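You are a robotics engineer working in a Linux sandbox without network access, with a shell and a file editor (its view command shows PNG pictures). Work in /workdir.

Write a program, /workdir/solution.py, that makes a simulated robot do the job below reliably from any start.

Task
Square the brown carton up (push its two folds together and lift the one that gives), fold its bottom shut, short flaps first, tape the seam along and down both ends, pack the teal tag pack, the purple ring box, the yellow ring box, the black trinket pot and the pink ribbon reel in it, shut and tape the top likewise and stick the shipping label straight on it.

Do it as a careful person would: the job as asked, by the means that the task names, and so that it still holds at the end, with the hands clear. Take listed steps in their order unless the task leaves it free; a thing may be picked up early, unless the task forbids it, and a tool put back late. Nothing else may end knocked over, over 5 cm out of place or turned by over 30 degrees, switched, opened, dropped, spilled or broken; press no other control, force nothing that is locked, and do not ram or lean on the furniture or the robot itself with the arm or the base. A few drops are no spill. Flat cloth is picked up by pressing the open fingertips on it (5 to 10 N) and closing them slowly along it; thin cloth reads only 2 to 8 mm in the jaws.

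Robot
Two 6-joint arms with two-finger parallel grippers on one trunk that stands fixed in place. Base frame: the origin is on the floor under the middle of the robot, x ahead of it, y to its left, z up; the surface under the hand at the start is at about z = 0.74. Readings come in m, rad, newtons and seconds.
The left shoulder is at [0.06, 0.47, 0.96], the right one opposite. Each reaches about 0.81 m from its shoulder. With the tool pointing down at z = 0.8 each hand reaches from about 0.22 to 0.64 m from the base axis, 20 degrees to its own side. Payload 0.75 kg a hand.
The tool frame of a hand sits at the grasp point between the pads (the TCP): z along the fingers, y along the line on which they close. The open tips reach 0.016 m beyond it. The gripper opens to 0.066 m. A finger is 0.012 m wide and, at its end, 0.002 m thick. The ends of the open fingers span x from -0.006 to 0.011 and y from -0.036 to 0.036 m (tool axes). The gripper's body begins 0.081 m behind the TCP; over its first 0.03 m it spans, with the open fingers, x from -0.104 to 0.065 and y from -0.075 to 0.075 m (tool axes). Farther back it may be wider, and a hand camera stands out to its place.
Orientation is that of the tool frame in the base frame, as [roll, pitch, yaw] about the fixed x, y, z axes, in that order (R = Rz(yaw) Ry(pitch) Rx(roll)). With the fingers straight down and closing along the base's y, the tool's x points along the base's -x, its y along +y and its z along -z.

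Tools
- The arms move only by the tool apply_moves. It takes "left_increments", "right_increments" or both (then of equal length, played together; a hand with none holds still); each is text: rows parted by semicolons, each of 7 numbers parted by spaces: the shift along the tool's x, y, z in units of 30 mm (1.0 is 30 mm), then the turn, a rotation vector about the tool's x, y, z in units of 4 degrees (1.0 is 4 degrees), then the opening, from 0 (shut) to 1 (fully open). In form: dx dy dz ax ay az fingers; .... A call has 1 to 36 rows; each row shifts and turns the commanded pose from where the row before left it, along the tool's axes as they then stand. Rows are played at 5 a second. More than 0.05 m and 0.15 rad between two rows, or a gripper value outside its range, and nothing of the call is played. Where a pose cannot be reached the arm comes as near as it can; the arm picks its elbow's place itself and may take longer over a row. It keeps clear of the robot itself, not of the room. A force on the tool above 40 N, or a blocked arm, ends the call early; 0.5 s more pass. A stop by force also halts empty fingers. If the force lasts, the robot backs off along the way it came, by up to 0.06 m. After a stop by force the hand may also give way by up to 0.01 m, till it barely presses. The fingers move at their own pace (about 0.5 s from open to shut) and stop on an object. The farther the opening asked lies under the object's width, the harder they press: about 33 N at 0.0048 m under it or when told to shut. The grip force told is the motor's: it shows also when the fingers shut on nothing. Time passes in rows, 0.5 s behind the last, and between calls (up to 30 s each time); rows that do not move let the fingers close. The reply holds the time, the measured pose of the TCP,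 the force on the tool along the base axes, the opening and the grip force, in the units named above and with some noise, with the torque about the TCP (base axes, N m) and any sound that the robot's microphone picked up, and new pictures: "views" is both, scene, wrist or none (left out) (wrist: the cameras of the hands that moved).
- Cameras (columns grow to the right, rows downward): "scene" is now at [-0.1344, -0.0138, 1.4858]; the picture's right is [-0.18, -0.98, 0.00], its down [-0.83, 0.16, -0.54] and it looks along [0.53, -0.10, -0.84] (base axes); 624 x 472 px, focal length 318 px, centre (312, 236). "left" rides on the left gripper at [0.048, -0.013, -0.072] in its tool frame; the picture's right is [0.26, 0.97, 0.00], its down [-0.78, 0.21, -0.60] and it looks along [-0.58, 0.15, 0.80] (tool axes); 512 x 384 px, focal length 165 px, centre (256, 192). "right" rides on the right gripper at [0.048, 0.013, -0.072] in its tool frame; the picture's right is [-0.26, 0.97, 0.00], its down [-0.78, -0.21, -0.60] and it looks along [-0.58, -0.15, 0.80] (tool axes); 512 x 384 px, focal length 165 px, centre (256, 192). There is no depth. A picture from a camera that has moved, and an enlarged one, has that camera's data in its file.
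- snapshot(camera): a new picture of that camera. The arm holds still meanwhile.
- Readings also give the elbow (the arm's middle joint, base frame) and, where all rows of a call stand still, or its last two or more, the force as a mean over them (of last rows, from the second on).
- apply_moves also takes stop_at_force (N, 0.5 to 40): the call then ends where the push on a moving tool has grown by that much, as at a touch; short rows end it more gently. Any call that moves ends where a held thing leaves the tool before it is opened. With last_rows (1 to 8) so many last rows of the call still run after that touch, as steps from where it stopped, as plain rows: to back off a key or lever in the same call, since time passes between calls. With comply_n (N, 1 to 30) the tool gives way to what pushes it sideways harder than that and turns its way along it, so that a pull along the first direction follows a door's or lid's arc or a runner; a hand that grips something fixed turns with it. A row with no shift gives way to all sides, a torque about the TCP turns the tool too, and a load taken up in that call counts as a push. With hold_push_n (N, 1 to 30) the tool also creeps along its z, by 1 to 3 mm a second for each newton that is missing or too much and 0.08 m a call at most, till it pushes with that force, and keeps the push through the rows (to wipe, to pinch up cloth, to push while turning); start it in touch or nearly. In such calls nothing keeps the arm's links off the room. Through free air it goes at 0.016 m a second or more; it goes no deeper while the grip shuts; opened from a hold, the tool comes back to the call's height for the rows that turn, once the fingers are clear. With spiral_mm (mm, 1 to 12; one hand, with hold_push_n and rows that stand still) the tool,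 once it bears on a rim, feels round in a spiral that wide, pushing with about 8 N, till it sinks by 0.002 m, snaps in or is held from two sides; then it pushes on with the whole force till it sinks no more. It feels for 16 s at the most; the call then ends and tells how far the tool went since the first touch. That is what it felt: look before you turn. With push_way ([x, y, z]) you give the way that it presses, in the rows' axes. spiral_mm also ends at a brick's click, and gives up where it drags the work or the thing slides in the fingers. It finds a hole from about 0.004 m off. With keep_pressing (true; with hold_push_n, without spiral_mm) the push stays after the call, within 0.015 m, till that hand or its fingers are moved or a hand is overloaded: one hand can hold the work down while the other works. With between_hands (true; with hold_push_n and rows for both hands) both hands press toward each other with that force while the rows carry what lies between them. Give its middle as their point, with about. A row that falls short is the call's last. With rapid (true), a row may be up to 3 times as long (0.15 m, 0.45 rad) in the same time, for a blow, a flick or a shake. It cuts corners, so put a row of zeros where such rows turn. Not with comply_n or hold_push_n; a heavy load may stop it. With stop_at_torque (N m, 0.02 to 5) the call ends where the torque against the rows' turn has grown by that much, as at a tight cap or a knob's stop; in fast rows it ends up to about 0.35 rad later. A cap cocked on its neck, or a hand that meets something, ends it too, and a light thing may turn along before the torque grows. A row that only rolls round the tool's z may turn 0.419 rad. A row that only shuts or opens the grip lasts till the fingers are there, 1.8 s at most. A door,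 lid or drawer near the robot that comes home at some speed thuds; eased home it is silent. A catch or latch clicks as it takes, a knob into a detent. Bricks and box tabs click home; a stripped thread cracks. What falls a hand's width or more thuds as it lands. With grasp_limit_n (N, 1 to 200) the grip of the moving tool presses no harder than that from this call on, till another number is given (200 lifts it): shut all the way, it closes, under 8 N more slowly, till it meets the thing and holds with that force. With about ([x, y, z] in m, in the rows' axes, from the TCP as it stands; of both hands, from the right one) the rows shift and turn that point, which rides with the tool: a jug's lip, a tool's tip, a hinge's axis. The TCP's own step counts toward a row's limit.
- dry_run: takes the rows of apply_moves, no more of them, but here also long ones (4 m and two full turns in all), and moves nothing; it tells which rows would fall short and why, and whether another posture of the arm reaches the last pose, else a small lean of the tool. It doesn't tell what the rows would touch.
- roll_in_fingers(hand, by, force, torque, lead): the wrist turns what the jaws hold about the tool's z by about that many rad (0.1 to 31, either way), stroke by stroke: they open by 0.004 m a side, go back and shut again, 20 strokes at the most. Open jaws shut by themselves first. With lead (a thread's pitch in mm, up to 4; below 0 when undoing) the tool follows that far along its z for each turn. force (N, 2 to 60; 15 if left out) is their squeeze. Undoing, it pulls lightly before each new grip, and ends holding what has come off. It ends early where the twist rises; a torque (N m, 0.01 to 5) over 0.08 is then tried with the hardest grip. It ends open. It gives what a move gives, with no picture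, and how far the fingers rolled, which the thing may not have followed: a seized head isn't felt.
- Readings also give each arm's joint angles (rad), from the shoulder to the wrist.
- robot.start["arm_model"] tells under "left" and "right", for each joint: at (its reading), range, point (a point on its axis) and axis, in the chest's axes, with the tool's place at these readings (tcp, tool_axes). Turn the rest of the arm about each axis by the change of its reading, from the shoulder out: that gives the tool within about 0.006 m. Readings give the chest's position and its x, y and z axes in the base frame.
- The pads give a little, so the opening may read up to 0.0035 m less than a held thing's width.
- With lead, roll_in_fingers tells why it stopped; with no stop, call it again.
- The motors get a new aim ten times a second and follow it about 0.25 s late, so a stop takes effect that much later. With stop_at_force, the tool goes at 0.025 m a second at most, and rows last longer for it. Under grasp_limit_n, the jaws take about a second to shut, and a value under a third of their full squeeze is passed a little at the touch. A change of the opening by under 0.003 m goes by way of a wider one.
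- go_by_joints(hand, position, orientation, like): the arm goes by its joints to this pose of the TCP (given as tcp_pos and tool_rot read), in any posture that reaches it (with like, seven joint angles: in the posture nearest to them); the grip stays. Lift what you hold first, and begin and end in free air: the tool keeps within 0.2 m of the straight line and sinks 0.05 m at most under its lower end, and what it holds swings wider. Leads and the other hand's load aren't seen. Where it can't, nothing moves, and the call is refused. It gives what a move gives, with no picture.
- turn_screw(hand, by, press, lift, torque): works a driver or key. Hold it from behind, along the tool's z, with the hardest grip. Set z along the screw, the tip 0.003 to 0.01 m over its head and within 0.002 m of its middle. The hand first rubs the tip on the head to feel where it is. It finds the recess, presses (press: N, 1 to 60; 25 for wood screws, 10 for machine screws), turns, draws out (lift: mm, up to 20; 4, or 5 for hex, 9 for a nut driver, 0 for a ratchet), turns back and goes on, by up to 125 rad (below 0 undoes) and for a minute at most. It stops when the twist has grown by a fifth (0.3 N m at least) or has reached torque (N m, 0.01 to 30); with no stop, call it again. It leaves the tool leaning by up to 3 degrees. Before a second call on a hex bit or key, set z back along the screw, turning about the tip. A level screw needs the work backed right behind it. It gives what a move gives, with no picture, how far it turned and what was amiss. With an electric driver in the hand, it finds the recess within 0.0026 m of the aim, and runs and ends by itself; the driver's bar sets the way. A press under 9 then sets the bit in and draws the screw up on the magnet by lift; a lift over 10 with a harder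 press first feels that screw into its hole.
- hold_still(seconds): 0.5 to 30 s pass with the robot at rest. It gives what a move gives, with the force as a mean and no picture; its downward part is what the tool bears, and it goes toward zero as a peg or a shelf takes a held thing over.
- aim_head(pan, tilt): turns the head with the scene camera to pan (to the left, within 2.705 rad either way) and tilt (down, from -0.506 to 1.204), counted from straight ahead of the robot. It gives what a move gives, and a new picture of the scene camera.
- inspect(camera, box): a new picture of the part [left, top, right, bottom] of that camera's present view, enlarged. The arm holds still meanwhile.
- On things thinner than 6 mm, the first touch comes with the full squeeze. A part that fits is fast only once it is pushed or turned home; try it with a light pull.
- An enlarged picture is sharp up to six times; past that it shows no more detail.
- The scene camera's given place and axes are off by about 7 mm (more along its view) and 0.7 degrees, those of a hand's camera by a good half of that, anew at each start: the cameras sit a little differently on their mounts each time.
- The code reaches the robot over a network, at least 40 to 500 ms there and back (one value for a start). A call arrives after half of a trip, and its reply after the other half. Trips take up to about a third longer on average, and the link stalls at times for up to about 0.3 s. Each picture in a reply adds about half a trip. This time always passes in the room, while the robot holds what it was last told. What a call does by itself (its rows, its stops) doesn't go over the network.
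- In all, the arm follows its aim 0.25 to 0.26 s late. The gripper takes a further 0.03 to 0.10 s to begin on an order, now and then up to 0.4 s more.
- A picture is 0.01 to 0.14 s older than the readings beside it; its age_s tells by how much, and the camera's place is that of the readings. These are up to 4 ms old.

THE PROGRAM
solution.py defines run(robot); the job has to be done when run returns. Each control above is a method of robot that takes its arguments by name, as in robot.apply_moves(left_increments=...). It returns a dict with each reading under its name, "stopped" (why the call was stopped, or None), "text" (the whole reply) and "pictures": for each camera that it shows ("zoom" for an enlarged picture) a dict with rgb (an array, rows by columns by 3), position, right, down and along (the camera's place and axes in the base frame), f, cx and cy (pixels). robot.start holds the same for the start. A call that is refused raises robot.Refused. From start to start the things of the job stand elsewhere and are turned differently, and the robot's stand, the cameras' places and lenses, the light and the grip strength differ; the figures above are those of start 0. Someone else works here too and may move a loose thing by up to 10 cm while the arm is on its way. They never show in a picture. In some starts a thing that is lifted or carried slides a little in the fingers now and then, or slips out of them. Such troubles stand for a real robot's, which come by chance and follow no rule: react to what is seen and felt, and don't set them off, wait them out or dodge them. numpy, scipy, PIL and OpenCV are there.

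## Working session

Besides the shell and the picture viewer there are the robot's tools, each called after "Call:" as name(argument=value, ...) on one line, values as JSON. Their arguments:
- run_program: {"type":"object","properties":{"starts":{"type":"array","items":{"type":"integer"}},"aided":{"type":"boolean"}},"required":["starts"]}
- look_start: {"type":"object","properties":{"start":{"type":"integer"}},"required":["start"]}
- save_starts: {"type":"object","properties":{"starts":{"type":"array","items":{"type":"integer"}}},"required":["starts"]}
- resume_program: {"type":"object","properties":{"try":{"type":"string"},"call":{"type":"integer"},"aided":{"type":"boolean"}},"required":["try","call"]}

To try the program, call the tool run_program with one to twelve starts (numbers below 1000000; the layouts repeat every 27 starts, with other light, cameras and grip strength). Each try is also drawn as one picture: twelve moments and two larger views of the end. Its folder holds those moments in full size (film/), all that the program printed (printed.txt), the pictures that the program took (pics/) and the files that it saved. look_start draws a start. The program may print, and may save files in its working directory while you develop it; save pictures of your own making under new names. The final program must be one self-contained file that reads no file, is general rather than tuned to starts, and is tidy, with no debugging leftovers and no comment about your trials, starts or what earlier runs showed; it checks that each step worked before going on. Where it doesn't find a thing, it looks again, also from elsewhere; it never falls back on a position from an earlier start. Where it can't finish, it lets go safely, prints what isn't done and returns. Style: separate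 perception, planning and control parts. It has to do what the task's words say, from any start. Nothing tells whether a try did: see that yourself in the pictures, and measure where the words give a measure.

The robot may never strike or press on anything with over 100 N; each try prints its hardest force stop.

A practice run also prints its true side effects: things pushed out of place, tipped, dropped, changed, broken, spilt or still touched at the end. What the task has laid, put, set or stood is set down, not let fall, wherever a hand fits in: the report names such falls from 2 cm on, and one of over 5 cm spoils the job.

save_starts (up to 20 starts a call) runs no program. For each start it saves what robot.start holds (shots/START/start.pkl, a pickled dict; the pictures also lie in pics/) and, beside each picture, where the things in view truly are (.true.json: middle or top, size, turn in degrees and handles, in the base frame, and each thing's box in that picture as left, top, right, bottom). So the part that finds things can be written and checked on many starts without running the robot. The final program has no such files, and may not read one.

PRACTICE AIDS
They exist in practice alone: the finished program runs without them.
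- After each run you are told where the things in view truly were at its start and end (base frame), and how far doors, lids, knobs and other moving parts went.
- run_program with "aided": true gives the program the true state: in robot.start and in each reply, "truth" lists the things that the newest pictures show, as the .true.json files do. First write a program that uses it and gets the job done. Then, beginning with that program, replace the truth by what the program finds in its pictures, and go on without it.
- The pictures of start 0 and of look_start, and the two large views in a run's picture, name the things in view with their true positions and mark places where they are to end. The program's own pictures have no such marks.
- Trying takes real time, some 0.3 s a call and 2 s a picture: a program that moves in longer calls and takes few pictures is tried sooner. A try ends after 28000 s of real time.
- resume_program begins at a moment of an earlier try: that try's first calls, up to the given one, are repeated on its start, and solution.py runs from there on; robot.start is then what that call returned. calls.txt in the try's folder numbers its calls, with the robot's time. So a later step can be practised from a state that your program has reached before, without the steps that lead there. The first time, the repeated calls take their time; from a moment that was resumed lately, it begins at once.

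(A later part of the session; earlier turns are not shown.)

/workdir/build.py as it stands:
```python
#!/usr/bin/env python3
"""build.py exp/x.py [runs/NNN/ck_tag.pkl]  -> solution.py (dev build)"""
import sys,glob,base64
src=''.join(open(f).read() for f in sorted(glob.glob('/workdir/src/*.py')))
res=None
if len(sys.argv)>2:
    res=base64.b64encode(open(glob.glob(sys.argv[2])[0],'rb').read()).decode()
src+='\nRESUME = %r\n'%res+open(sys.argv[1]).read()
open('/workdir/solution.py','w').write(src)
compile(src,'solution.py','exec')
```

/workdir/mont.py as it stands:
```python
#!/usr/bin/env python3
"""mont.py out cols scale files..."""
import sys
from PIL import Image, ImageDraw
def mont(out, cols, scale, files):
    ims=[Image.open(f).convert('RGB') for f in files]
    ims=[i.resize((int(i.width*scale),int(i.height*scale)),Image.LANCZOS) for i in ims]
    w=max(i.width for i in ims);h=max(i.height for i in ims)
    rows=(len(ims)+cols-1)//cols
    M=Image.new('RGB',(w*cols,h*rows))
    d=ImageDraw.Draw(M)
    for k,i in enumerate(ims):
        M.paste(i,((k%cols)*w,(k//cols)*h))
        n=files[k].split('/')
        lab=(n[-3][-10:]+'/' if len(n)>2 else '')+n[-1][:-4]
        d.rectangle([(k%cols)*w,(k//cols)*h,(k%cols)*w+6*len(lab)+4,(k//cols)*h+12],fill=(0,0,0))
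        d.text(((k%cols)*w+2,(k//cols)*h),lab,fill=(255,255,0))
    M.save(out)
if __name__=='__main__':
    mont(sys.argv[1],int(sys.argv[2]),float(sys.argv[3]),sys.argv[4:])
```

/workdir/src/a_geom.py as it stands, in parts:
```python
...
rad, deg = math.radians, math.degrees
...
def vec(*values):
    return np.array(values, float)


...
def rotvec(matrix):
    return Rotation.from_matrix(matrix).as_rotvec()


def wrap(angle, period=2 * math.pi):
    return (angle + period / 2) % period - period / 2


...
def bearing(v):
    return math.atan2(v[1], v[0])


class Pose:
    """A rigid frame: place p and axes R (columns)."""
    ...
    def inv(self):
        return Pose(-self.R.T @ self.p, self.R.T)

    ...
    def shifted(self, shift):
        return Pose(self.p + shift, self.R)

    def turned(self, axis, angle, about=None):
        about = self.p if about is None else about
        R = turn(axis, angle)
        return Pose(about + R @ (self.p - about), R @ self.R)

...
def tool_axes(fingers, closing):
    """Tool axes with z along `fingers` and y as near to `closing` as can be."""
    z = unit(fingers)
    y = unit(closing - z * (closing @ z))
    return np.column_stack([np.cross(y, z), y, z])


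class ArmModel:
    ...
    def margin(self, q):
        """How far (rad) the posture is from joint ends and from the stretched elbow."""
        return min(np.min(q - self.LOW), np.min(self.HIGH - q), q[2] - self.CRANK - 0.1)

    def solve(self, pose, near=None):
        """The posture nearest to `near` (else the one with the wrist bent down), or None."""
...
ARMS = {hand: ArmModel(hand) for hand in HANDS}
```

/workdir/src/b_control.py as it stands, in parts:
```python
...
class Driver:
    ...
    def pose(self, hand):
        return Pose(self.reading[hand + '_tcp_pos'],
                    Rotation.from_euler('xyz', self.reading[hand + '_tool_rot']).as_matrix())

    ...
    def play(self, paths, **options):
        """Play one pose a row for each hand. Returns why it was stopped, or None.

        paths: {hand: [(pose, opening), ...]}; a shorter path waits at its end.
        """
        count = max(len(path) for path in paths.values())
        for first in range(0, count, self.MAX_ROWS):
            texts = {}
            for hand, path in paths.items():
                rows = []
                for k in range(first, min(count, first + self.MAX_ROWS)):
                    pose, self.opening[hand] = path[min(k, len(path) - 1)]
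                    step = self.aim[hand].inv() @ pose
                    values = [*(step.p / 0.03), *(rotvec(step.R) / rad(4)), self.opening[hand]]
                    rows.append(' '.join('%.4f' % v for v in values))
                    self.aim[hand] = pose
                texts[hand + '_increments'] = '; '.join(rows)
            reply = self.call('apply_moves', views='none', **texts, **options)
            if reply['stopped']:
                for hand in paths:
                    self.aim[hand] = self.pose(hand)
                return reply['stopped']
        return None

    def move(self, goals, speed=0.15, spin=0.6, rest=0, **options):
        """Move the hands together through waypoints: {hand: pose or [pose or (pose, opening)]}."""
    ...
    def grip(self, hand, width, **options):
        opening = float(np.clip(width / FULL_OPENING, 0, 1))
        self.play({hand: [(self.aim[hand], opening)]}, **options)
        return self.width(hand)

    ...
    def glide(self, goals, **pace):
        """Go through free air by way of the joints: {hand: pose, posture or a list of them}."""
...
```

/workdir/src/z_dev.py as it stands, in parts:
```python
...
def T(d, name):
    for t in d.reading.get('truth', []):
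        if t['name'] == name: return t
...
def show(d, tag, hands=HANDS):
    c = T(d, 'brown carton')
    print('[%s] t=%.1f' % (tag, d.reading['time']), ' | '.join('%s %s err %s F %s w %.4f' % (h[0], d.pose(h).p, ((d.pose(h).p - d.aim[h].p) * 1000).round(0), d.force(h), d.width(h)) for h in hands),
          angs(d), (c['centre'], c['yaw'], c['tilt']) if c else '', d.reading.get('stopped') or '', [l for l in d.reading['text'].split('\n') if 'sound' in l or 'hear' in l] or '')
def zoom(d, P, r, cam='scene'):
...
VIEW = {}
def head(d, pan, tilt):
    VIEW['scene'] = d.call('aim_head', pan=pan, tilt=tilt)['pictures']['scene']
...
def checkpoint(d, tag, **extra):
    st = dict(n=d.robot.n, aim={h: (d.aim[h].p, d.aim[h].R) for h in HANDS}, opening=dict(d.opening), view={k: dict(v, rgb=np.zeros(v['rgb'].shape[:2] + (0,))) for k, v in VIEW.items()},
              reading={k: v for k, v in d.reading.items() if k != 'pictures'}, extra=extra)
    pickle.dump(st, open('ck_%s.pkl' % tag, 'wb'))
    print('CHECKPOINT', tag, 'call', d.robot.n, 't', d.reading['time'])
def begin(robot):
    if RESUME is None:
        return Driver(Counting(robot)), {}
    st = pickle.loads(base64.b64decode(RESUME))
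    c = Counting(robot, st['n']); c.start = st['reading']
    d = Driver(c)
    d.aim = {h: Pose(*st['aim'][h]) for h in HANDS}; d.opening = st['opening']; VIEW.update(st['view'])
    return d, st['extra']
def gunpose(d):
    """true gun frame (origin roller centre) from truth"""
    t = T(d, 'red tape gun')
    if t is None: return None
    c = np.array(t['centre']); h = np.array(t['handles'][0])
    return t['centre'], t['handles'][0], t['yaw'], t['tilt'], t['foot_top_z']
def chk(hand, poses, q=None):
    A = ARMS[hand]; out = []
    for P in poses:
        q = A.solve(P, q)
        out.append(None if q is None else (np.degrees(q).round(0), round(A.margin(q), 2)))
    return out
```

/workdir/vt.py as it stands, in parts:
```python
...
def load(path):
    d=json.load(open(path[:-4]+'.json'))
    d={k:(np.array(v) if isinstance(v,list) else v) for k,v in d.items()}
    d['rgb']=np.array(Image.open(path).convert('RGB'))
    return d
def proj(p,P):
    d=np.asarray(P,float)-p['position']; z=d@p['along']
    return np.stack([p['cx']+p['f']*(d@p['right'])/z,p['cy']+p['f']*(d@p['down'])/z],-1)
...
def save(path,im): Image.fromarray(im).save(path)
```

Call:
run_program(starts=[0], aided=true)

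```text
start 0: the program ran to its end; ended at 37 s after 25 calls; force stops 0; side effects: carton left is still touched; tape gun is still touched; picture: runs/008_start0/film.png
truly, at the start (base frame, m): brown carton middle [0.386, -0.152, 0.742], turned -96.0 degrees; teal tag pack middle [0.49, 0.112, 0.76], turned -90.0 degrees; brown carton inside top [0.346, -0.148, 0.818], turned -96.0 degrees; purple ring box middle [0.319, 0.162, 0.768], turned -90.0 degrees; yellow ring box middle [0.319, 0.062, 0.768], turned -90.0 degrees; black trinket pot middle [0.406, 0.162, 0.771], turned -90.0 degrees; pink ribbon reel middle [0.406, 0.062, 0.761], turned -90.0 degrees; shipping label middle [0.627, 0.111, 0.815], turned -84.0 degrees; black work board middle [0.404, 0.112, 0.744], turned -90.0 degrees; brown carton left wall middle [0.389, -0.117, 0.748], turned to 2.0 degrees (shut 90.0, open 0.0); brown carton back wall middle [0.37, -0.301, 0.751], turned to 178.0 degrees (shut 90.0, open 0.0); brown carton front bottom flap middle [0.302, -0.143, 0.742], turned to 0.0 degrees (shut 90.0, open 0.0); brown carton left bottom flap middle [0.31, -0.109, 0.748], turned to 0.0 degrees (shut 90.0, open 0.0); brown carton back bottom flap middle [0.286, -0.292, 0.751], turned to 0.0 degrees (shut 90.0, open 0.0); brown carton front top flap middle [0.469, -0.161, 0.742], turned to 0.0 degrees (shut 90.0, open 0.0); brown carton left top flap middle [0.469, -0.126, 0.748], turned to 0.0 degrees (shut 90.0, open 0.0)
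truly, at the end (base frame, m): brown carton middle [0.397, -0.172, 0.742], turned -97.0 degrees; teal tag pack middle [0.49, 0.112, 0.76], turned -90.0 degrees; brown carton inside top [0.357, -0.167, 0.818], turned -97.0 degrees; purple ring box middle [0.319, 0.162, 0.768], turned -90.0 degrees; yellow ring box middle [0.319, 0.062, 0.768], turned -90.0 degrees; black trinket pot middle [0.406, 0.162, 0.771], turned -90.0 degrees; pink ribbon reel middle [0.406, 0.062, 0.761], turned -90.0 degrees; shipping label middle [0.627, 0.111, 0.815], turned -84.0 degrees; brown carton left wall middle [0.401, -0.137, 0.748], turned to 2.0 degrees (shut 90.0, open 0.0); brown carton left bottom flap middle [0.321, -0.127, 0.748], turned to 0.0 degrees (shut 90.0, open 0.0); red tape gun middle [0.481, -0.219, 0.913], turned -32.0 degrees; brown carton front bottom flap middle [0.314, -0.162, 0.742], turned to 0.1 degrees (shut 90.0, open 0.0); brown carton left top flap middle [0.48, -0.146, 0.748], turned to 0.0 degrees (shut 90.0, open 0.0); brown carton front top flap middle [0.48, -0.181, 0.742], turned to 0.1 degrees (shut 90.0, open 0.0); black work board middle [0.404, 0.112, 0.744], turned -90.0 degrees; brown carton back wall middle [0.379, -0.32, 0.751], turned to 178.0 degrees (shut 90.0, open 0.0)
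truly, parts that move: brown carton left wall turns from 90 (shut) to 0 (open) degrees: 2 at the start, 2 to 2 on the way, 2 at the end; brown carton back wall turns from 90 (shut) to 0 (open) degrees: 178 at the start, 178 to 178 on the way, 178 at the end; brown carton front bottom flap turns from 90 (shut) to 0 (open) degrees: 0 at the start, 0 to 0.1 on the way, 0.1 at the end; brown carton left bottom flap turns from 90 (shut) to 0 (open) degrees: 0 at the start, 0 to 0 on the way, 0 at the end; brown carton back bottom flap turns from 90 (shut) to 0 (open) degrees: 0 at the start, 0 to 0 on the way, 0 at the end; brown carton front top flap turns from 90 (shut) to 0 (open) degrees: 0 at the start, 0 to 0.1 on the way, 0.1 at the end; brown carton left top flap turns from 90 (shut) to 0 (open) degrees: 0 at the start, 0 to 0 on the way, 0 at the end; brown carton back top flap turns from 90 (shut) to 0 (open) degrees: 0 at the start, 0 to 0 on the way, 0 at the end
ll 15 t 23.0
stopped in row 4 (right hand): the force on the tool changed by as much as was asked; the commanded pose now lies on the row's line, as far along as the tool got
[down] t=26.8 r [ 0.4594 -0.3132  0.9378] err [0. 0. 0.] F [ 0.2  1.1 -4.2] w 0.0214 lw=2 lbf=0 fbf=0 ltf=0 ftf=0 btf=0 bw=178 ([0.397, -0.171, 0.742], -97.0, 0) stopped in row 4 (right hand): the force on the tool changed by as much as was asked; the commanded pose now lies on the row's line, as far along as the tool got 
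([0.484, -0.358, 0.891], [0.434, -0.316, 0.96], -28.0, 118, [0.731, 1.05])
[press] t=27.6 r [ 0.4594 -0.3135  0.9376] err [ 0. -0.  5.] F [-0.6 -0.2  2. ] w 0.0214 lw=2 lbf=0 fbf=0 ltf=0 ftf=0 btf=0 bw=178 ([0.397, -0.172, 0.742], -97.0, 0)  
([0.484, -0.359, 0.891], [0.434, -0.316, 0.96], -28.0, 119, [0.731, 1.05])
[go] t=29.5 r [ 0.4583 -0.2814  0.9378] err [-1. -3.  5.] F [-1.7 -2.1  1.3] w 0.0214 lw=2 lbf=0 fbf=0 ltf=0 ftf=0 btf=0 bw=178 ([0.397, -0.172, 0.742], -97.0, 0)  
([0.483, -0.326, 0.89], [0.433, -0.283, 0.959], -28.0, 119, [0.731, 1.049])
   expected centre, handle [ 0.4478 -0.3097  0.8946] [ 0.4495 -0.2603  0.9755]
[go] t=31.3 r [ 0.4584 -0.2469  0.9379] err [-1. -4.  5.] F [-2.5 -2.2  2. ] w 0.0214 lw=2 lbf=0 fbf=0 ltf=0 ftf=0 btf=0 ([0.397, -0.172, 0.742], -97.0, 0)  
([0.483, -0.291, 0.89], [0.434, -0.248, 0.959], -28.0, 119, [0.731, 1.049])
   expected centre, handle [ 0.448  -0.2752  0.8948] [ 0.4495 -0.2257  0.9755]
[go] t=33.2 r [ 0.4585 -0.2115  0.9381] err [-1. -3.  5.] F [-1.9 -3.   2.1] w 0.0214 lw=2 lbf=0 fbf=0 ltf=0 ftf=0 btf=0 ([0.397, -0.172, 0.742], -97.0, 0)  
([0.484, -0.255, 0.891], [0.434, -0.213, 0.959], -28.0, 119, [0.731, 1.05])
   expected centre, handle [ 0.4481 -0.24    0.895 ] [ 0.4496 -0.1902  0.9756]
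[go] t=35.0 r [ 0.4593 -0.1768  0.9382] err [-0. -4.  5.] F [-2.7 -3.2  2.5] w 0.0214 lw=2 lbf=0 fbf=0 ltf=0 ftf=0 btf=0 ([0.397, -0.172, 0.742], -97.0, 0)  
([0.485, -0.22, 0.891], [0.435, -0.178, 0.96], -28.0, 119, [0.731, 1.05])
   expected centre, handle [ 0.4489 -0.2053  0.8952] [ 0.4504 -0.1555  0.9757]
[lift] t=36.9 r [ 0.4585 -0.1757  0.9614] err [ -1.  -3. -11.] F [ 1.8  1.8 -7.7] w 0.0214 lw=2 lbf=0 fbf=0 ltf=0 ftf=0 bw=178 ([0.397, -0.172, 0.742], -97.0, 0)  
([0.481, -0.219, 0.913], [0.436, -0.176, 0.984], -32.0, 115, [0.75, 1.075])
[{'name': 'red tape gun', 'centre': [0.481, -0.219, 0.913], 'size': [0.307, 0.125, 0.058], 'yaw': -32.0, 'tilt': 115, 'foot_top_z': [0.75, 1.075], 'handles': [[0.436, -0.176, 0.985]]}]
```

```bash
cd /workdir; R=runs/008_start0; head -n 16 $R/printed.txt | tail -n 12| cut -c1-200;  ./mont.py tmp/a.png 3 0.8 $(ls $R/pics/0*.png | tail -n +5)
```

```text
[lift] t=12.0 r [ 0.4459 -0.5549  0.989 ] err [ -4.   1. -23.] F [ 0.4  0.2 -6.9] w 0.0214 rtf=0 btf=0 bw=178 lbf=0 lw=2 ([0.386, -0.152, 0.742], -96.0, 0)  
([0.495, -0.535, 0.964], [0.422, -0.553, 1.022], 1.0, 38, [0.846, 1.083])
[(array([ 38.,   4., 140.,  44., -63., 136.]), np.float64(0.66))]
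[up] t=17.8 r [ 0.4604 -0.311   0.9965] err [  1.   0. -18.] F [ 3.9  2.9 -5.7] w 0.0214 btf=0 rtf=0 bw=178 ftf=0 bbf=0 ([0.386, -0.152, 0.742], -96.0, 0)  
[ 0.665  0.096  2.454  0.766 -1.079  2.375]
([0.481, -0.355, 0.948], [0.438, -0.313, 1.021], -32.0, 114, [0.785, 1.111])
expected centre, handle [[ 0.4488 -0.3397  0.9539]
 [ 0.4526 -0.2897  1.0342]]
[L] t=22.2 l [ 0.358  -0.0809  0.7655] err [-2. -1.  5.] F [-4.2  5.9 11.4] w 0.0000 lw=2 lbf=0 fbf=0 ltf=0 ftf=0 bw=178 ([0.389, -0.159, 0.742], -96.0, 0)  
[L] t=23.0 l [ 0.3639 -0.0912  0.7649] err [  4. -11.  30.] F [-6.5 10.7 24.2] w 0.0000 lw=2 lbf=0 fbf=0 ltf=0 ftf=0 bw=178 ([0.396, -0.17, 0.742], -97.0, 0)  
CHECKPOINT up call 15 t 23.0
stopped in row 4 (right hand): the force on the tool changed by as much as was asked; the commanded pose now lies on the row's line, as far along as the tool got
```

View /workdir/tmp/a.png

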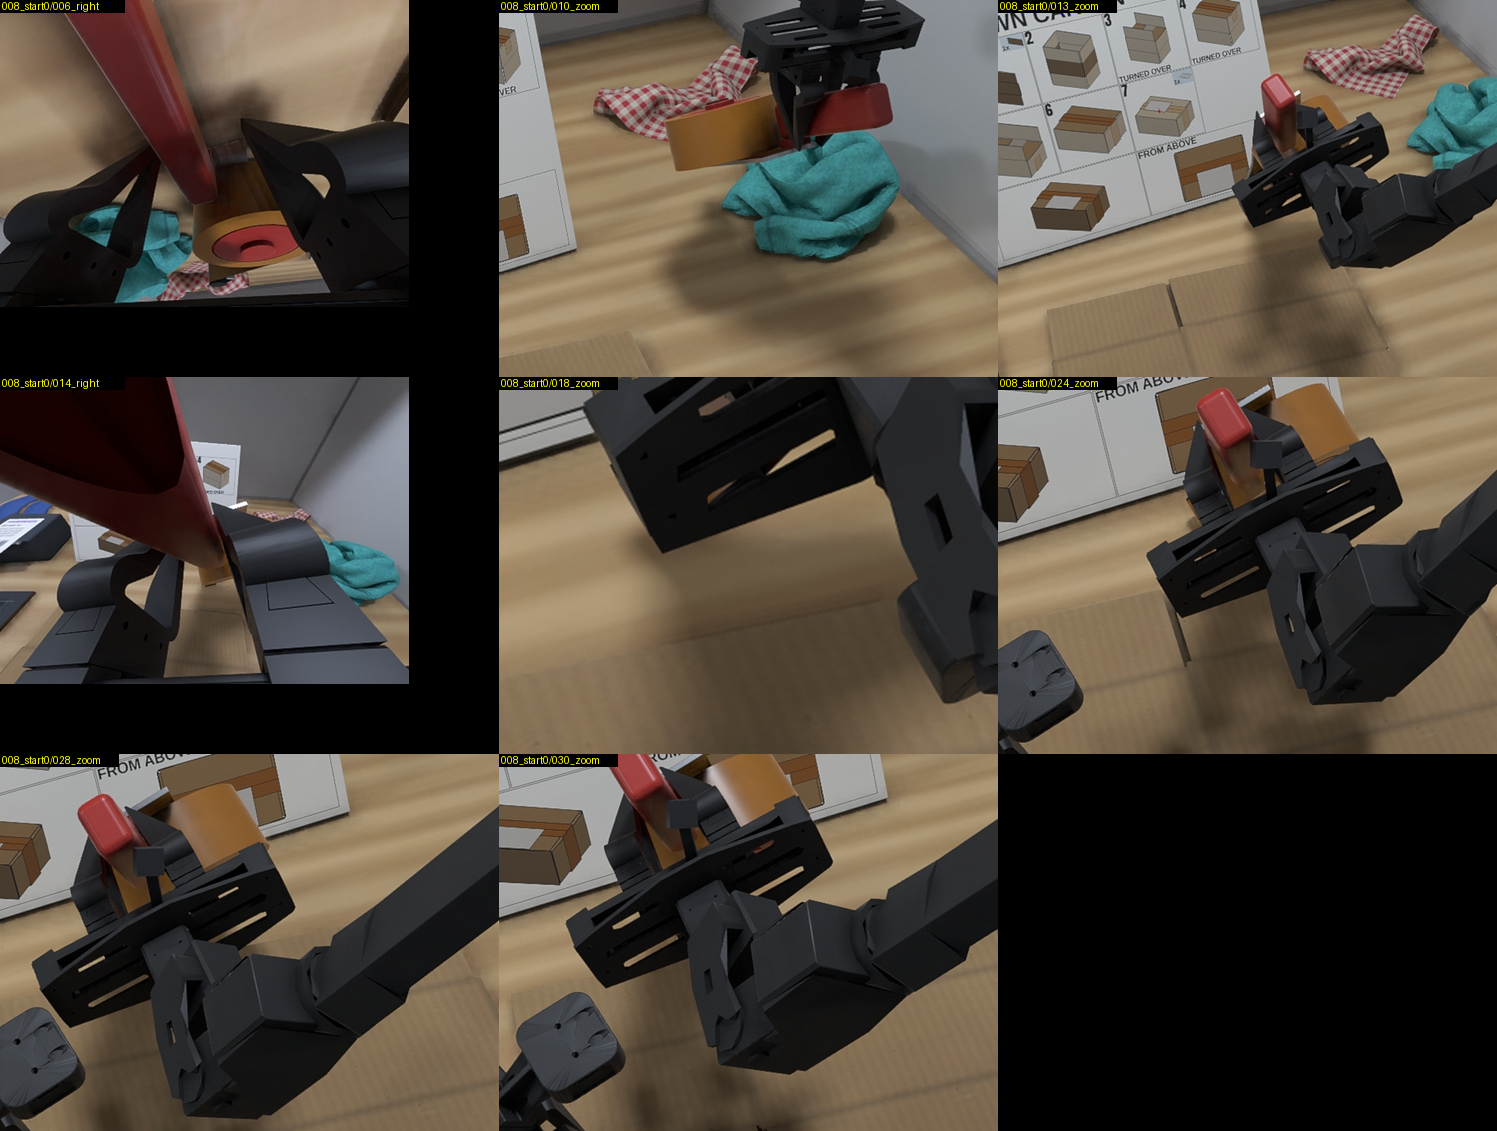

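```bash
cd /workdir; python3 - <<'EOF'
s=open('/workdir/src/z_dev.py').read()
a=s.index('def gunpose(d):'); b=s.index('def chk(')
s=s[:a]+'''def truegun(d, guess):
    """true gun frame (origin roller centre) from truth"""
    t = T(d, 'red tape gun')
    if t is None: return None
    c = np.array(t['centre']); h = np.array(t['handles'][0])
    def res(w):
        R = Rotation.from_rotvec(w).as_matrix() @ guess.R
        hz = np.abs(R[2]) @ (np.array(t['size']) / 2)
        return [*((R @ vec(-0.093, -0.018, 0) - (h - c)) / 0.0005), (deg(math.acos(np.clip(R[2, 2], -1, 1))) - t['tilt']) / 0.3,
                deg(wrap(bearing(R[:, 0]) - rad(t['yaw']))) * math.hypot(R[0, 0], R[1, 0]) / 0.3, *(w * 2)]
    s = optimize.least_squares(res, np.zeros(3) + 1e-3)
    R = Rotation.from_rotvec(s.x).as_matrix() @ guess.R
    if s.cost > 10: print('  (truegun cost %.1f)' % s.cost)
    return Pose(c - R @ vec(-0.142, 0.051, 0), R)
def gs(G):
    return 'roller %s x %s axis %s' % (G.p, G.R[:, 0].round(3), G.R[:, 2].round(3))
'''+s[b:]
open('/workdir/src/z_dev.py','w').write(s)
s=open('/workdir/src/b_control.py').read()
s=s.replace("""                for hand in paths:
                    self.aim[hand] = self.pose(hand)
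                return""","""                for hand in paths:
                    self.aim[hand] = self.pose(hand)
                return""")
open('/workdir/src/b_control.py','w').write(s)
EOF
cat > exp/e4.py <<'EOF'
def run(robot):
    d,st=begin(robot)
    d.glide({'left':Pose([0.30,0.15,1.00],tool_axes(-Z,Y))})
    head(d,-0.4,0.8)
    al=rad(58)
    gun=Pose([0.641,-0.595,0.769])   # origin roller
    grasp=Pose([0.458,-0.557,0.762],tool_axes(vec(math.cos(al),0,-math.sin(al)),Y))
    pre=grasp.shifted(Z*0.08)
    d.glide({'right':pre})
    d.move({'right':grasp},speed=0.08); show(d,'at',['right'])
    d.grip('right',0); show(d,'grip',['right'])
    zoom(d,[0.48,-0.55,0.80],0.18)
    gun=truegun(d,gun); print(gs(gun))
    hold=d.pose('right').inv()@gun; print('hold',hold)
    d.move({'right':d.aim['right'].shifted(Z*0.18)},speed=0.08); show(d,'lift',['right'])
    gun=truegun(d,gun); print(gs(gun));hold=d.pose('right').inv()@gun; print('hold',hold)
    G=Pose([0.40,-0.34,0.82],np.column_stack([-Z,-Y,-X])).turned(X,rad(-30))
    print(chk('right',[G@hold.inv()]))
    d.glide({'right':G@hold.inv()}); show(d,'up',['right'])
    zoom(d,[0.40,-0.30,0.92],0.2)
    for k in range(2):
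        gun=truegun(d,G); print(gs(gun));hold=d.pose('right').inv()@gun; print('hold',hold)
        d.move({'right':G@gun.inv()@d.aim['right']})
    gun=truegun(d,G); print(gs(gun));hold=d.pose('right').inv()@gun
    L=Pose([0.30,-0.10,0.87],tool_axes(vec(0.35,-0.9,-0.1),X)); 
    if L.R[2,0]<0: L=L.turned(L.R[:,2],math.pi)
    print(chk('left',[L]))
    d.glide({'left':L}); show(d,'L',['left'])
    zoom(d,[0.40,-0.34,0.83],0.09,'left')
    checkpoint(d,'up',hold=(hold.p,hold.R))
    def st(tag):
        show(d,tag,['right']); g=truegun(d,G)
        if g: print('    ',gs(g),'slip',((d.pose('right')@hold).inv()@g).p,np.degrees(rotvec(((d.pose('right')@hold).inv()@g).R)).round(1))
    d.move({'right':d.aim['right'].shifted(-Z*0.1)},stop_at_force=6); st('down')
    d.move({'right':d.aim['right'].shifted(-Z*0.012)}); st('press')
    zoom(d,[0.40,-0.34,0.77],0.06,'left')
    for k in range(4):
        d.move({'right':d.aim['right'].shifted(Y*0.025)},speed=0.05,rest=2); st('go')
        if k%2: zoom(d,[0.40,-0.30,0.77],0.08,'left')
    d.move({'right':d.aim['right'].shifted(Z*0.05)},speed=0.05,rest=2); st('lift')
    zoom(d,[0.40,-0.30,0.79],0.08,'left')
    print([t for t in d.reading['truth'] if 'tape' in t['name']])
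EOF
./build.py exp/e4.py
```

```text
(no output)
```

Call:
run_program(starts=[0], aided=true)

```text
start 0: the program ran to its end; ended at 39 s after 29 calls; force stops 0; side effects: tape gun is still touched; picture: runs/009_start0/film.png
truly, at the start (base frame, m): brown carton middle [0.386, -0.152, 0.742], turned -96.0 degrees; teal tag pack middle [0.49, 0.112, 0.76], turned -90.0 degrees; brown carton inside top [0.346, -0.148, 0.818], turned -96.0 degrees; purple ring box middle [0.319, 0.162, 0.768], turned -90.0 degrees; yellow ring box middle [0.319, 0.062, 0.768], turned -90.0 degrees; black trinket pot middle [0.406, 0.162, 0.771], turned -90.0 degrees; pink ribbon reel middle [0.406, 0.062, 0.761], turned -90.0 degrees; shipping label middle [0.627, 0.111, 0.815], turned -84.0 degrees; black work board middle [0.404, 0.112, 0.744], turned -90.0 degrees; brown carton left wall middle [0.389, -0.117, 0.748], turned to 2.0 degrees (shut 90.0, open 0.0); brown carton back wall middle [0.37, -0.301, 0.751], turned to 178.0 degrees (shut 90.0, open 0.0); brown carton front bottom flap middle [0.302, -0.143, 0.742], turned to 0.0 degrees (shut 90.0, open 0.0); brown carton left bottom flap middle [0.31, -0.109, 0.748], turned to 0.0 degrees (shut 90.0, open 0.0); brown carton back bottom flap middle [0.286, -0.292, 0.751], turned to 0.0 degrees (shut 90.0, open 0.0); brown carton front top flap middle [0.469, -0.161, 0.742], turned to 0.0 degrees (shut 90.0, open 0.0); brown carton left top flap middle [0.469, -0.126, 0.748], turned to 0.0 degrees (shut 90.0, open 0.0)
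truly, at the end (base frame, m): brown carton middle [0.386, -0.152, 0.742], turned -96.0 degrees; teal tag pack middle [0.49, 0.112, 0.76], turned -90.0 degrees; brown carton inside top [0.346, -0.148, 0.818], turned -96.0 degrees; yellow ring box middle [0.321, 0.063, 0.768], turned -89.0 degrees; black trinket pot middle [0.406, 0.162, 0.771], turned -90.0 degrees; pink ribbon reel middle [0.406, 0.062, 0.761], turned -90.0 degrees; shipping label middle [0.627, 0.111, 0.815], turned -84.0 degrees; red tape gun middle [0.4, -0.216, 0.933], turned -91.0 degrees; brown carton left bottom flap middle [0.31, -0.109, 0.748], turned to 0.0 degrees (shut 90.0, open 0.0); brown carton front bottom flap middle [0.302, -0.143, 0.742], turned to -0.0 degrees (shut 90.0, open 0.0); brown carton left wall middle [0.389, -0.117, 0.748], turned to 2.0 degrees (shut 90.0, open 0.0); brown carton left top flap middle [0.469, -0.126, 0.748], turned to 0.0 degrees (shut 90.0, open 0.0); brown carton front top flap middle [0.469, -0.161, 0.742], turned to 0.1 degrees (shut 90.0, open 0.0); brown carton back wall middle [0.37, -0.301, 0.751], turned to 178.0 degrees (shut 90.0, open 0.0); brown carton back bottom flap middle [0.286, -0.292, 0.751], turned to 0.0 degrees (shut 90.0, open 0.0); brown carton back top flap middle [0.453, -0.31, 0.751], turned to 0.0 degrees (shut 90.0, open 0.0)
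truly, parts that move: brown carton left wall turns from 90 (shut) to 0 (open) degrees: 2 at the start, 2 to 2 on the way, 2 at the end; brown carton back wall turns from 90 (shut) to 0 (open) degrees: 178 at the start, 178 to 178 on the way, 178 at the end; brown carton front bottom flap turns from 90 (shut) to 0 (open) degrees: 0 at the start, 0 to 0 on the way, -0 at the end; brown carton left bottom flap turns from 90 (shut) to 0 (open) degrees: 0 at the start, 0 to 0 on the way, 0 at the end; brown carton back bottom flap turns from 90 (shut) to 0 (open) degrees: 0 at the start, 0 to 0 on the way, 0 at the end; brown carton front top flap turns from 90 (shut) to 0 (open) degrees: 0 at the start, 0 to 0.1 on the way, 0.1 at the end; brown carton left top flap turns from 90 (shut) to 0 (open) degrees: 0 at the start, 0 to 0 on the way, 0 at the end; brown carton back top flap turns from 90 (shut) to 0 (open) degrees: 0 at the start, 0 to 0 on the way, 0 at the end
8 ([0.386, -0.152, 0.742], -96.0, 0)  
CHECKPOINT up call 14 t 25.1
[down] t=29.0 r [ 0.4068 -0.2697  0.9314] err [0. 0. 0.] F [0.1 0.7 0.5] w 0.0219 lbf=0 fbf=0 lw=2 bw=178 btf=0 ltf=0 ftf=0 ([0.386, -0.152, 0.746], -96.0, 2) stopped in row 3 (right hand): the force on the tool changed by as much as was asked; the commanded pose now lies on the row's line, as far along as the tool got 
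     roller [ 0.4067 -0.3436  0.7613] x [ 0.015 -0.522 -0.853] axis [-1.     0.001 -0.018] slip [-0.0007  0.002  -0.0007] [ 0.5 -0.1  0.3]
[press] t=29.8 r [ 0.4092 -0.2681  0.9303] err [ 2.  2. 11.] F [-0.2  1.5  7.9] w 0.0220 lbf=0 fbf=0 lw=2 bw=178 btf=0 ltf=0 ftf=0 ([0.386, -0.152, 0.746], -96.0, 2)  
     roller [ 0.4065 -0.3417  0.7603] x [ 0.009 -0.522 -0.853] axis [-1.    -0.016 -0.   ] slip [-0.0012  0.0015  0.0053] [-1.1 -1.5  0.2]
[go] t=31.6 r [ 0.4085 -0.25    0.9268] err [ 2. -5.  7.] F [-1.1 -5.3  6.3] w 0.0222 lbf=0 fbf=0 lw=2 bw=178 btf=0 ltf=0 ftf=0 ([0.386, -0.152, 0.746], -96.0, 2)  
     roller [ 0.405  -0.3334  0.7614] x [-0.    -0.572 -0.82 ] axis [-1.  0. -0.] slip [-0.0002  0.0089  0.0052] [-0.6 -1.7  2.6]
[go] t=33.3 r [ 0.4082 -0.2254  0.9265] err [ 1. -6.  7.] F [-1.  -4.5  6.4] w 0.0223 lbf=0 fbf=0 lw=2 bw=178 btf=0 ltf=0 ftf=0 ([0.386, -0.152, 0.746], -96.0, 2)  
     roller [ 0.405  -0.3095  0.7617] x [ 0.    -0.578 -0.816] axis [-1. -0.  0.] slip [-0.0004  0.0092  0.0048] [-0.7 -1.6  2.8]
[go] t=35.1 r [ 0.4094 -0.2008  0.9271] err [ 3. -6.  8.] F [-2.1 -5.6  7.8] w 0.0223 lbf=0 fbf=0 lw=2 ftf=0 ltf=0 bw=178 btf=0 ([0.386, -0.152, 0.746], -96.0, 2)  
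     roller [ 0.406  -0.2866  0.763 ] x [-0.    -0.584 -0.812] axis [-1.  0. -0.] slip [-0.0001  0.0114  0.0054] [-0.8 -1.8  3.4]
[go] t=36.8 r [ 0.4093 -0.174   0.9282] err [ 3. -4.  9.] F [-1.7 -5.2  6.3] w 0.0223 lbf=0 fbf=0 lw=2 ftf=0 ltf=0 bw=178 btf=0 ([0.386, -0.152, 0.742], -96.0, 0)  
     roller [ 0.406  -0.2585  0.7627] x [ 0.    -0.578 -0.816] axis [-1. -0.  0.] slip [0.0004 0.0098 0.0056] [-0.6 -1.9  3. ]
[lift] t=39.0 r [ 0.4041 -0.1728  0.9558] err [ -3.  -3. -14.] F [ 0.9  0.1 -6.4] w 0.0219 lbf=0 fbf=0 lw=2 ltf=0 ftf=0 bw=178 bbf=0 ([0.386, -0.152, 0.742], -96.0, 0)  
     roller [ 0.3975 -0.25    0.786 ] x [-0.016 -0.541 -0.841] axis [-1.     0.006  0.016] slip [0.0003 0.0012 0.0014] [-0.2 -0.5  0.5]
[{'name': 'red tape gun', 'centre': [0.4, -0.216, 0.933], 'size': [0.307, 0.125, 0.058], 'yaw': -91.0, 'tilt': 89, 'foot_top_z': [0.77, 1.096], 'handles': [[0.402, -0.15, 1.002]]}]
```

```bash
cd /workdir; R=runs/009_start0; head -n 17 $R/printed.txt | cut -c1-130;  ./mont.py tmp/a.png 3 0.9 $(ls $R/pics/0*zoom.png | tail -n +2)
```

```text
[at] t=7.6 r [ 0.4586 -0.5542  0.7631] err [1. 3. 1.] F [-1.8  0.2  1.1] w 0.0659 btf=0 bw=178 bbf=0 lbf=0 lw=2 ([0.386, -0.152, 0
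[grip] t=8.6 r [ 0.4596 -0.5539  0.7628] err [2. 3. 1.] F [-1.8  0.   4.7] w 0.0222 btf=0 bw=178 bbf=0 lbf=0 lw=2 ([0.386, -0.152,
roller [ 0.641  -0.5958  0.769 ] x [ 1.   -0.02  0.  ] axis [-0.  0.  1.]
hold Pose([-0.1572 -0.0418  0.0907], z=[-0.531  0.012 -0.847], y=[-0.011  1.     0.02 ])
[lift] t=11.8 r [ 0.4511 -0.551   0.9239] err [ -7.   6. -18.] F [ 0.9  0.8 -6.2] w 0.0219 btf=0 bw=178 bbf=0 lbf=0 lw=2 ([0.386, 
roller [ 0.6281 -0.5896  0.9015] x [ 0.99  -0.019 -0.141] axis [ 0.14  -0.07   0.988]
hold Pose([-0.1426 -0.041   0.1062], z=[-0.612 -0.045 -0.789], y=[-0.054  0.998 -0.015])
[(array([  53.,   -0.,  123.,  -68.,   60., -107.]), np.float64(0.96))]
[up] t=18.5 r [ 0.4042 -0.2824  0.989 ] err [-1. -2. -4.] F [-0.5 -0.7 -4. ] w 0.0219 bw=178 btf=0 bbf=0 ftf=0 lw=2 ltf=0 ([0.386,
roller [ 0.3895 -0.3479  0.8153] x [-0.062 -0.483 -0.874] axis [-0.998  0.034  0.052]
hold Pose([-0.1512 -0.0325  0.1037], z=[-0.575 -0.041 -0.817], y=[-0.049  0.999 -0.015])
roller [ 0.4011 -0.3403  0.8216] x [ 0.005 -0.503 -0.864] axis [-1.    -0.012  0.001]
hold Pose([-0.151  -0.0331  0.1039], z=[-0.579 -0.03  -0.815], y=[-0.045  0.999 -0.005])
roller [ 0.4    -0.3435  0.8208] x [-0.    -0.509 -0.86 ] axis [-1.  0. -0.]
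[(array([ -66.,   43.,  102.,    3.,  -49., -179.]), np.float64(-0.08))]
[L] t=25.1 l [ 0.3083 -0.103   0.8865] err [ 8. -3. 16.] F [ 0.7 -0.8  8.2] w 0.0657 lbf=0 lw=2 fbf=0 ltf=0 ftf=0 bbf=0 bw=178 ([0
CHECKPOINT up call 14 t 25.1
```

View /workdir/tmp/a.png

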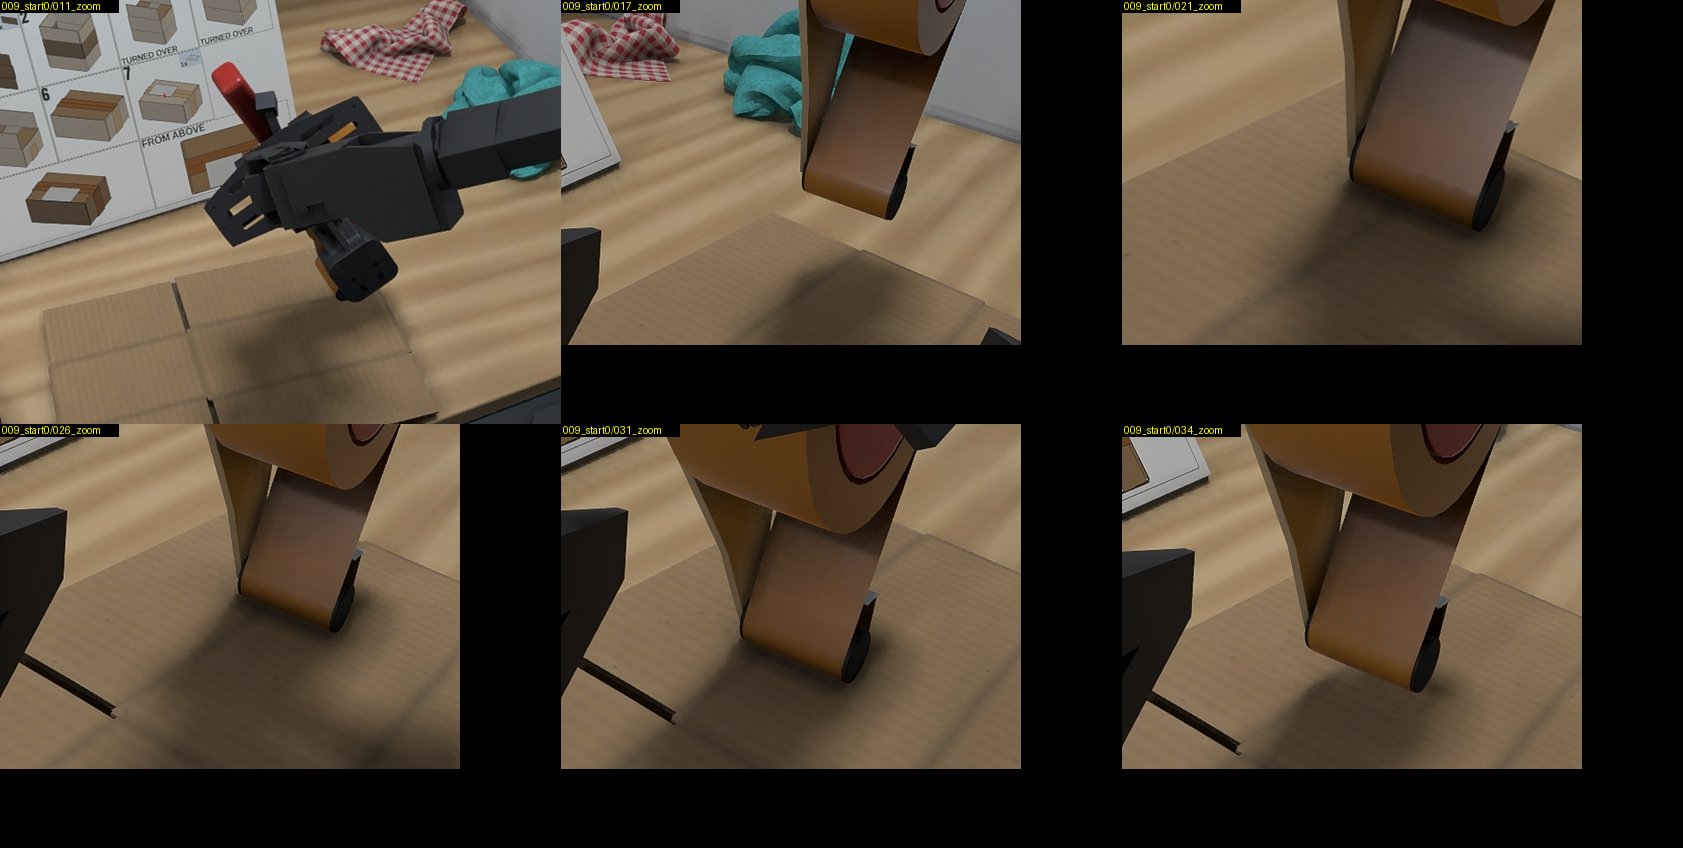

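```bash
cd /workdir
cat > exp/e5.py <<'EOF'
def run(robot):
    d,st=begin(robot)
    d.glide({'left':Pose([0.30,0.35,1.05],tool_axes(-Z,Y))})
    head(d,0,0.9)
    c=VIEW['scene']; C=c['position']+c['along']*0.62
    r,dn,al=c['right'],c['down'],c['along']
    for name,R in (('side',tool_axes(-r,al)),('face',tool_axes(-r,dn)),('face2',tool_axes(-r,-dn))):
        P=Pose(C+R[:,2]*0.08,R)
        print(name,chk('right',[P]))
        if ARMS['right'].margin(ARMS['right'].solve(P))<0: continue
        d.glide({'right':P}); show(d,name,['right'])
        for w in (0.066,0):
            d.grip('right',w)
            zoom(d,C,0.10); print(name,w,repr(d.pose('right').p),repr(d.pose('right').R.ravel()))
            if name=='side': break
EOF
./build.py exp/e5.py
```

```text
(no output)
```

Call:
run_program(starts=[0])

```text
start 0: the program ran to its end; ended at 25 s after 15 calls; force stops 0; side effects: none; picture: runs/010_start0/film.png
truly, at the start (base frame, m): brown carton middle [0.386, -0.152, 0.742], turned -96.0 degrees; teal tag pack middle [0.49, 0.112, 0.76], turned -90.0 degrees; brown carton inside top [0.346, -0.148, 0.818], turned -96.0 degrees; purple ring box middle [0.319, 0.162, 0.768], turned -90.0 degrees; yellow ring box middle [0.319, 0.062, 0.768], turned -90.0 degrees; black trinket pot middle [0.406, 0.162, 0.771], turned -90.0 degrees; pink ribbon reel middle [0.406, 0.062, 0.761], turned -90.0 degrees; shipping label middle [0.627, 0.111, 0.815], turned -84.0 degrees; black work board middle [0.404, 0.112, 0.744], turned -90.0 degrees; brown carton left wall middle [0.389, -0.117, 0.748], turned to 2.0 degrees (shut 90.0, open 0.0); brown carton back wall middle [0.37, -0.301, 0.751], turned to 178.0 degrees (shut 90.0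, open 0.0); brown carton front bottom flap middle [0.302, -0.143, 0.742], turned to 0.0 degrees (shut 90.0, open 0.0); brown carton left bottom flap middle [0.31, -0.109, 0.748], turned to 0.0 degrees (shut 90.0, open 0.0); brown carton back bottom flap middle [0.286, -0.292, 0.751], turned to 0.0 degrees (shut 90.0, open 0.0); brown carton front top flap middle [0.469, -0.161, 0.742], turned to 0.0 degrees (shut 90.0, open 0.0); brown carton left top flap middle [0.469, -0.126, 0.748], turned to 0.0 degrees (shut 90.0, open 0.0)
truly, at the end (base frame, m): brown carton middle [0.386, -0.152, 0.742], turned -96.0 degrees; teal tag pack middle [0.49, 0.112, 0.76], turned -90.0 degrees; brown carton inside top [0.346, -0.148, 0.818], turned -96.0 degrees; purple ring box middle [0.319, 0.162, 0.768], turned -90.0 degrees; yellow ring box middle [0.319, 0.062, 0.768], turned -90.0 degrees; black trinket pot middle [0.406, 0.162, 0.771], turned -90.0 degrees; pink ribbon reel middle [0.406, 0.062, 0.761], turned -90.0 degrees; shipping label middle [0.627, 0.111, 0.815], turned -84.0 degrees; black work board middle [0.404, 0.112, 0.744], turned -90.0 degrees; brown carton left bottom flap middle [0.31, -0.109, 0.748], turned to 0.0 degrees (shut 90.0, open 0.0); brown carton left wall middle [0.389, -0.117, 0.748], turned to 2.0 degrees (shut 90.0, open 0.0); brown carton front bottom flap middle [0.302, -0.143, 0.742], turned to 0.0 degrees (shut 90.0, open 0.0); brown carton left top flap middle [0.469, -0.126, 0.748], turned to 0.0 degrees (shut 90.0, open 0.0); yellow t-shirt middle [0.586, 0.3, 0.773]; brown carton front top flap middle [0.469, -0.161, 0.742], turned to 0.0 degrees (shut 90.0, open 0.0); label feeder middle [0.653, 0.113, 0.777], turned -84.0 degrees
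truly, parts that move: brown carton left wall turns from 90 (shut) to 0 (open) degrees: 2 at the start, 2 to 2 on the way, 2 at the end; brown carton back wall turns from 90 (shut) to 0 (open) degrees: 178 at the start, 178 to 178 on the way, 178 at the end; brown carton front bottom flap turns from 90 (shut) to 0 (open) degrees: 0 at the start, 0 to 0 on the way, 0 at the end; brown carton left bottom flap turns from 90 (shut) to 0 (open) degrees: 0 at the start, 0 to 0 on the way, 0 at the end; brown carton back bottom flap turns from 90 (shut) to 0 (open) degrees: 0 at the start, 0 to 0 on the way, 0 at the end; brown carton front top flap turns from 90 (shut) to 0 (open) degrees: 0 at the start, 0 to 0 on the way, 0 at the end; brown carton left top flap turns from 90 (shut) to 0 (open) degrees: 0 at the start, 0 to 0 on the way, 0 at the end; brown carton back top flap turns from 90 (shut) to 0 (open) degrees: 0 at the start, 0 to 0 on the way, 0 at the end
side [(array([ 60.,  25., 107., -40., -50., -99.]), np.float64(0.79))]
[side] t=10.3 r [0.2629 0.0803 1.012 ] err [ 4. -0.  4.] F [1.1 0.2 2.3] w 0.0659    
side 0.066 array([0.2615, 0.0803, 1.0106]) array([ 0.7769,  0.6296,  0.0031, -0.0023, -0.0021,  1.    ,  0.6296, -0.7769, -0.0002])
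face [(array([ 60.,  25., 107., -40., -50.,  -9.]), np.float64(0.79))]
[face] t=14.4 r [0.2624 0.0804 1.0095] err [4. 0. 2.] F [0.9 0.3 1.5] w 0.0659    
face 0.066 array([0.2623, 0.0804, 1.0093]) array([ 0.6387, -0.7694,  0.0073, -0.0057,  0.0047,  1.    , -0.7695, -0.6387, -0.0014])
face 0 array([0.2612, 0.0801, 1.0086]) array([ 0.6364, -0.7714,  0.0034, -0.0057, -0.0003,  1.    , -0.7714, -0.6364, -0.0046])
face2 [(array([ 60.,  25., 107., -40., -50., 171.]), np.float64(0.08))]
[face2] t=22.2 r [0.261  0.0802 1.0078] err [ 2. -0.  0.] F [0.4 0.9 1.4] w 0.0000    
face2 0.066 array([0.2598, 0.0801, 1.0074]) array([-0.6333,  0.7739, -0.0013,  0.0042,  0.0051,  1.    ,  0.7739,  0.6333, -0.0065])
face2 0 array([0.2607, 0.0802, 1.008 ]) array([-0.6278,  0.7783,  0.003 ,  0.0054,  0.0005,  1.    ,  0.7783,  0.6278, -0.0045])
```

```bash
cd /workdir; python3 - <<'EOF'
from vt import *
import re,glob
lines=[l for l in open('runs/010_start0/printed.txt') if l.count('array(')==2 and 'float64' not in l]
files=sorted(glob.glob('runs/010_start0/pics/*zoom.png'))
ims=[]
for l,f in list(zip(lines,files))[:4]:
    a=[np.array(eval(x)) for x in re.findall(r'array\((\[.*?\])\)',l)]
    p,R=a[0],a[1].reshape(3,3); pic=load(f)
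    lat=R[:,0] if l.startswith('side') else R[:,1]
    zs=np.arange(0.035,-0.21,-0.0004); ls=np.arange(-0.11,0.11,0.0004)
    Zs,Ls=np.meshgrid(zs,ls)
    uv=proj(pic,p+Zs[...,None]*R[:,2]+Ls[...,None]*lat).astype(np.float32)
    im=cv2.remap(pic['rgb'],uv[...,0],uv[...,1],cv2.INTER_CUBIC); im=(255*(im/255.)**0.55).astype(np.uint8)
    for z in np.arange(0.02,-0.21,-0.02):
        cv2.putText(im,'%d'%round(z*1000),(int((0.035-z)/0.0004)-10,10),0,0.35,(255,0,0))
        for y in np.arange(-0.1,0.11,0.02):
            cv2.circle(im,(int((0.035-z)/0.0004),int((y+0.11)/0.0004)),1,(0,255,0),-1)
            cv2.putText(im,'%d'%round(y*1000),(0,int((y+0.11)/0.0004)),0,0.35,(255,0,0))
    ims.append(im)
save('tmp/a.png',np.vstack([np.hstack(ims[:2]),np.hstack(ims[2:])]))
EOF
```

```text
(no output)
```

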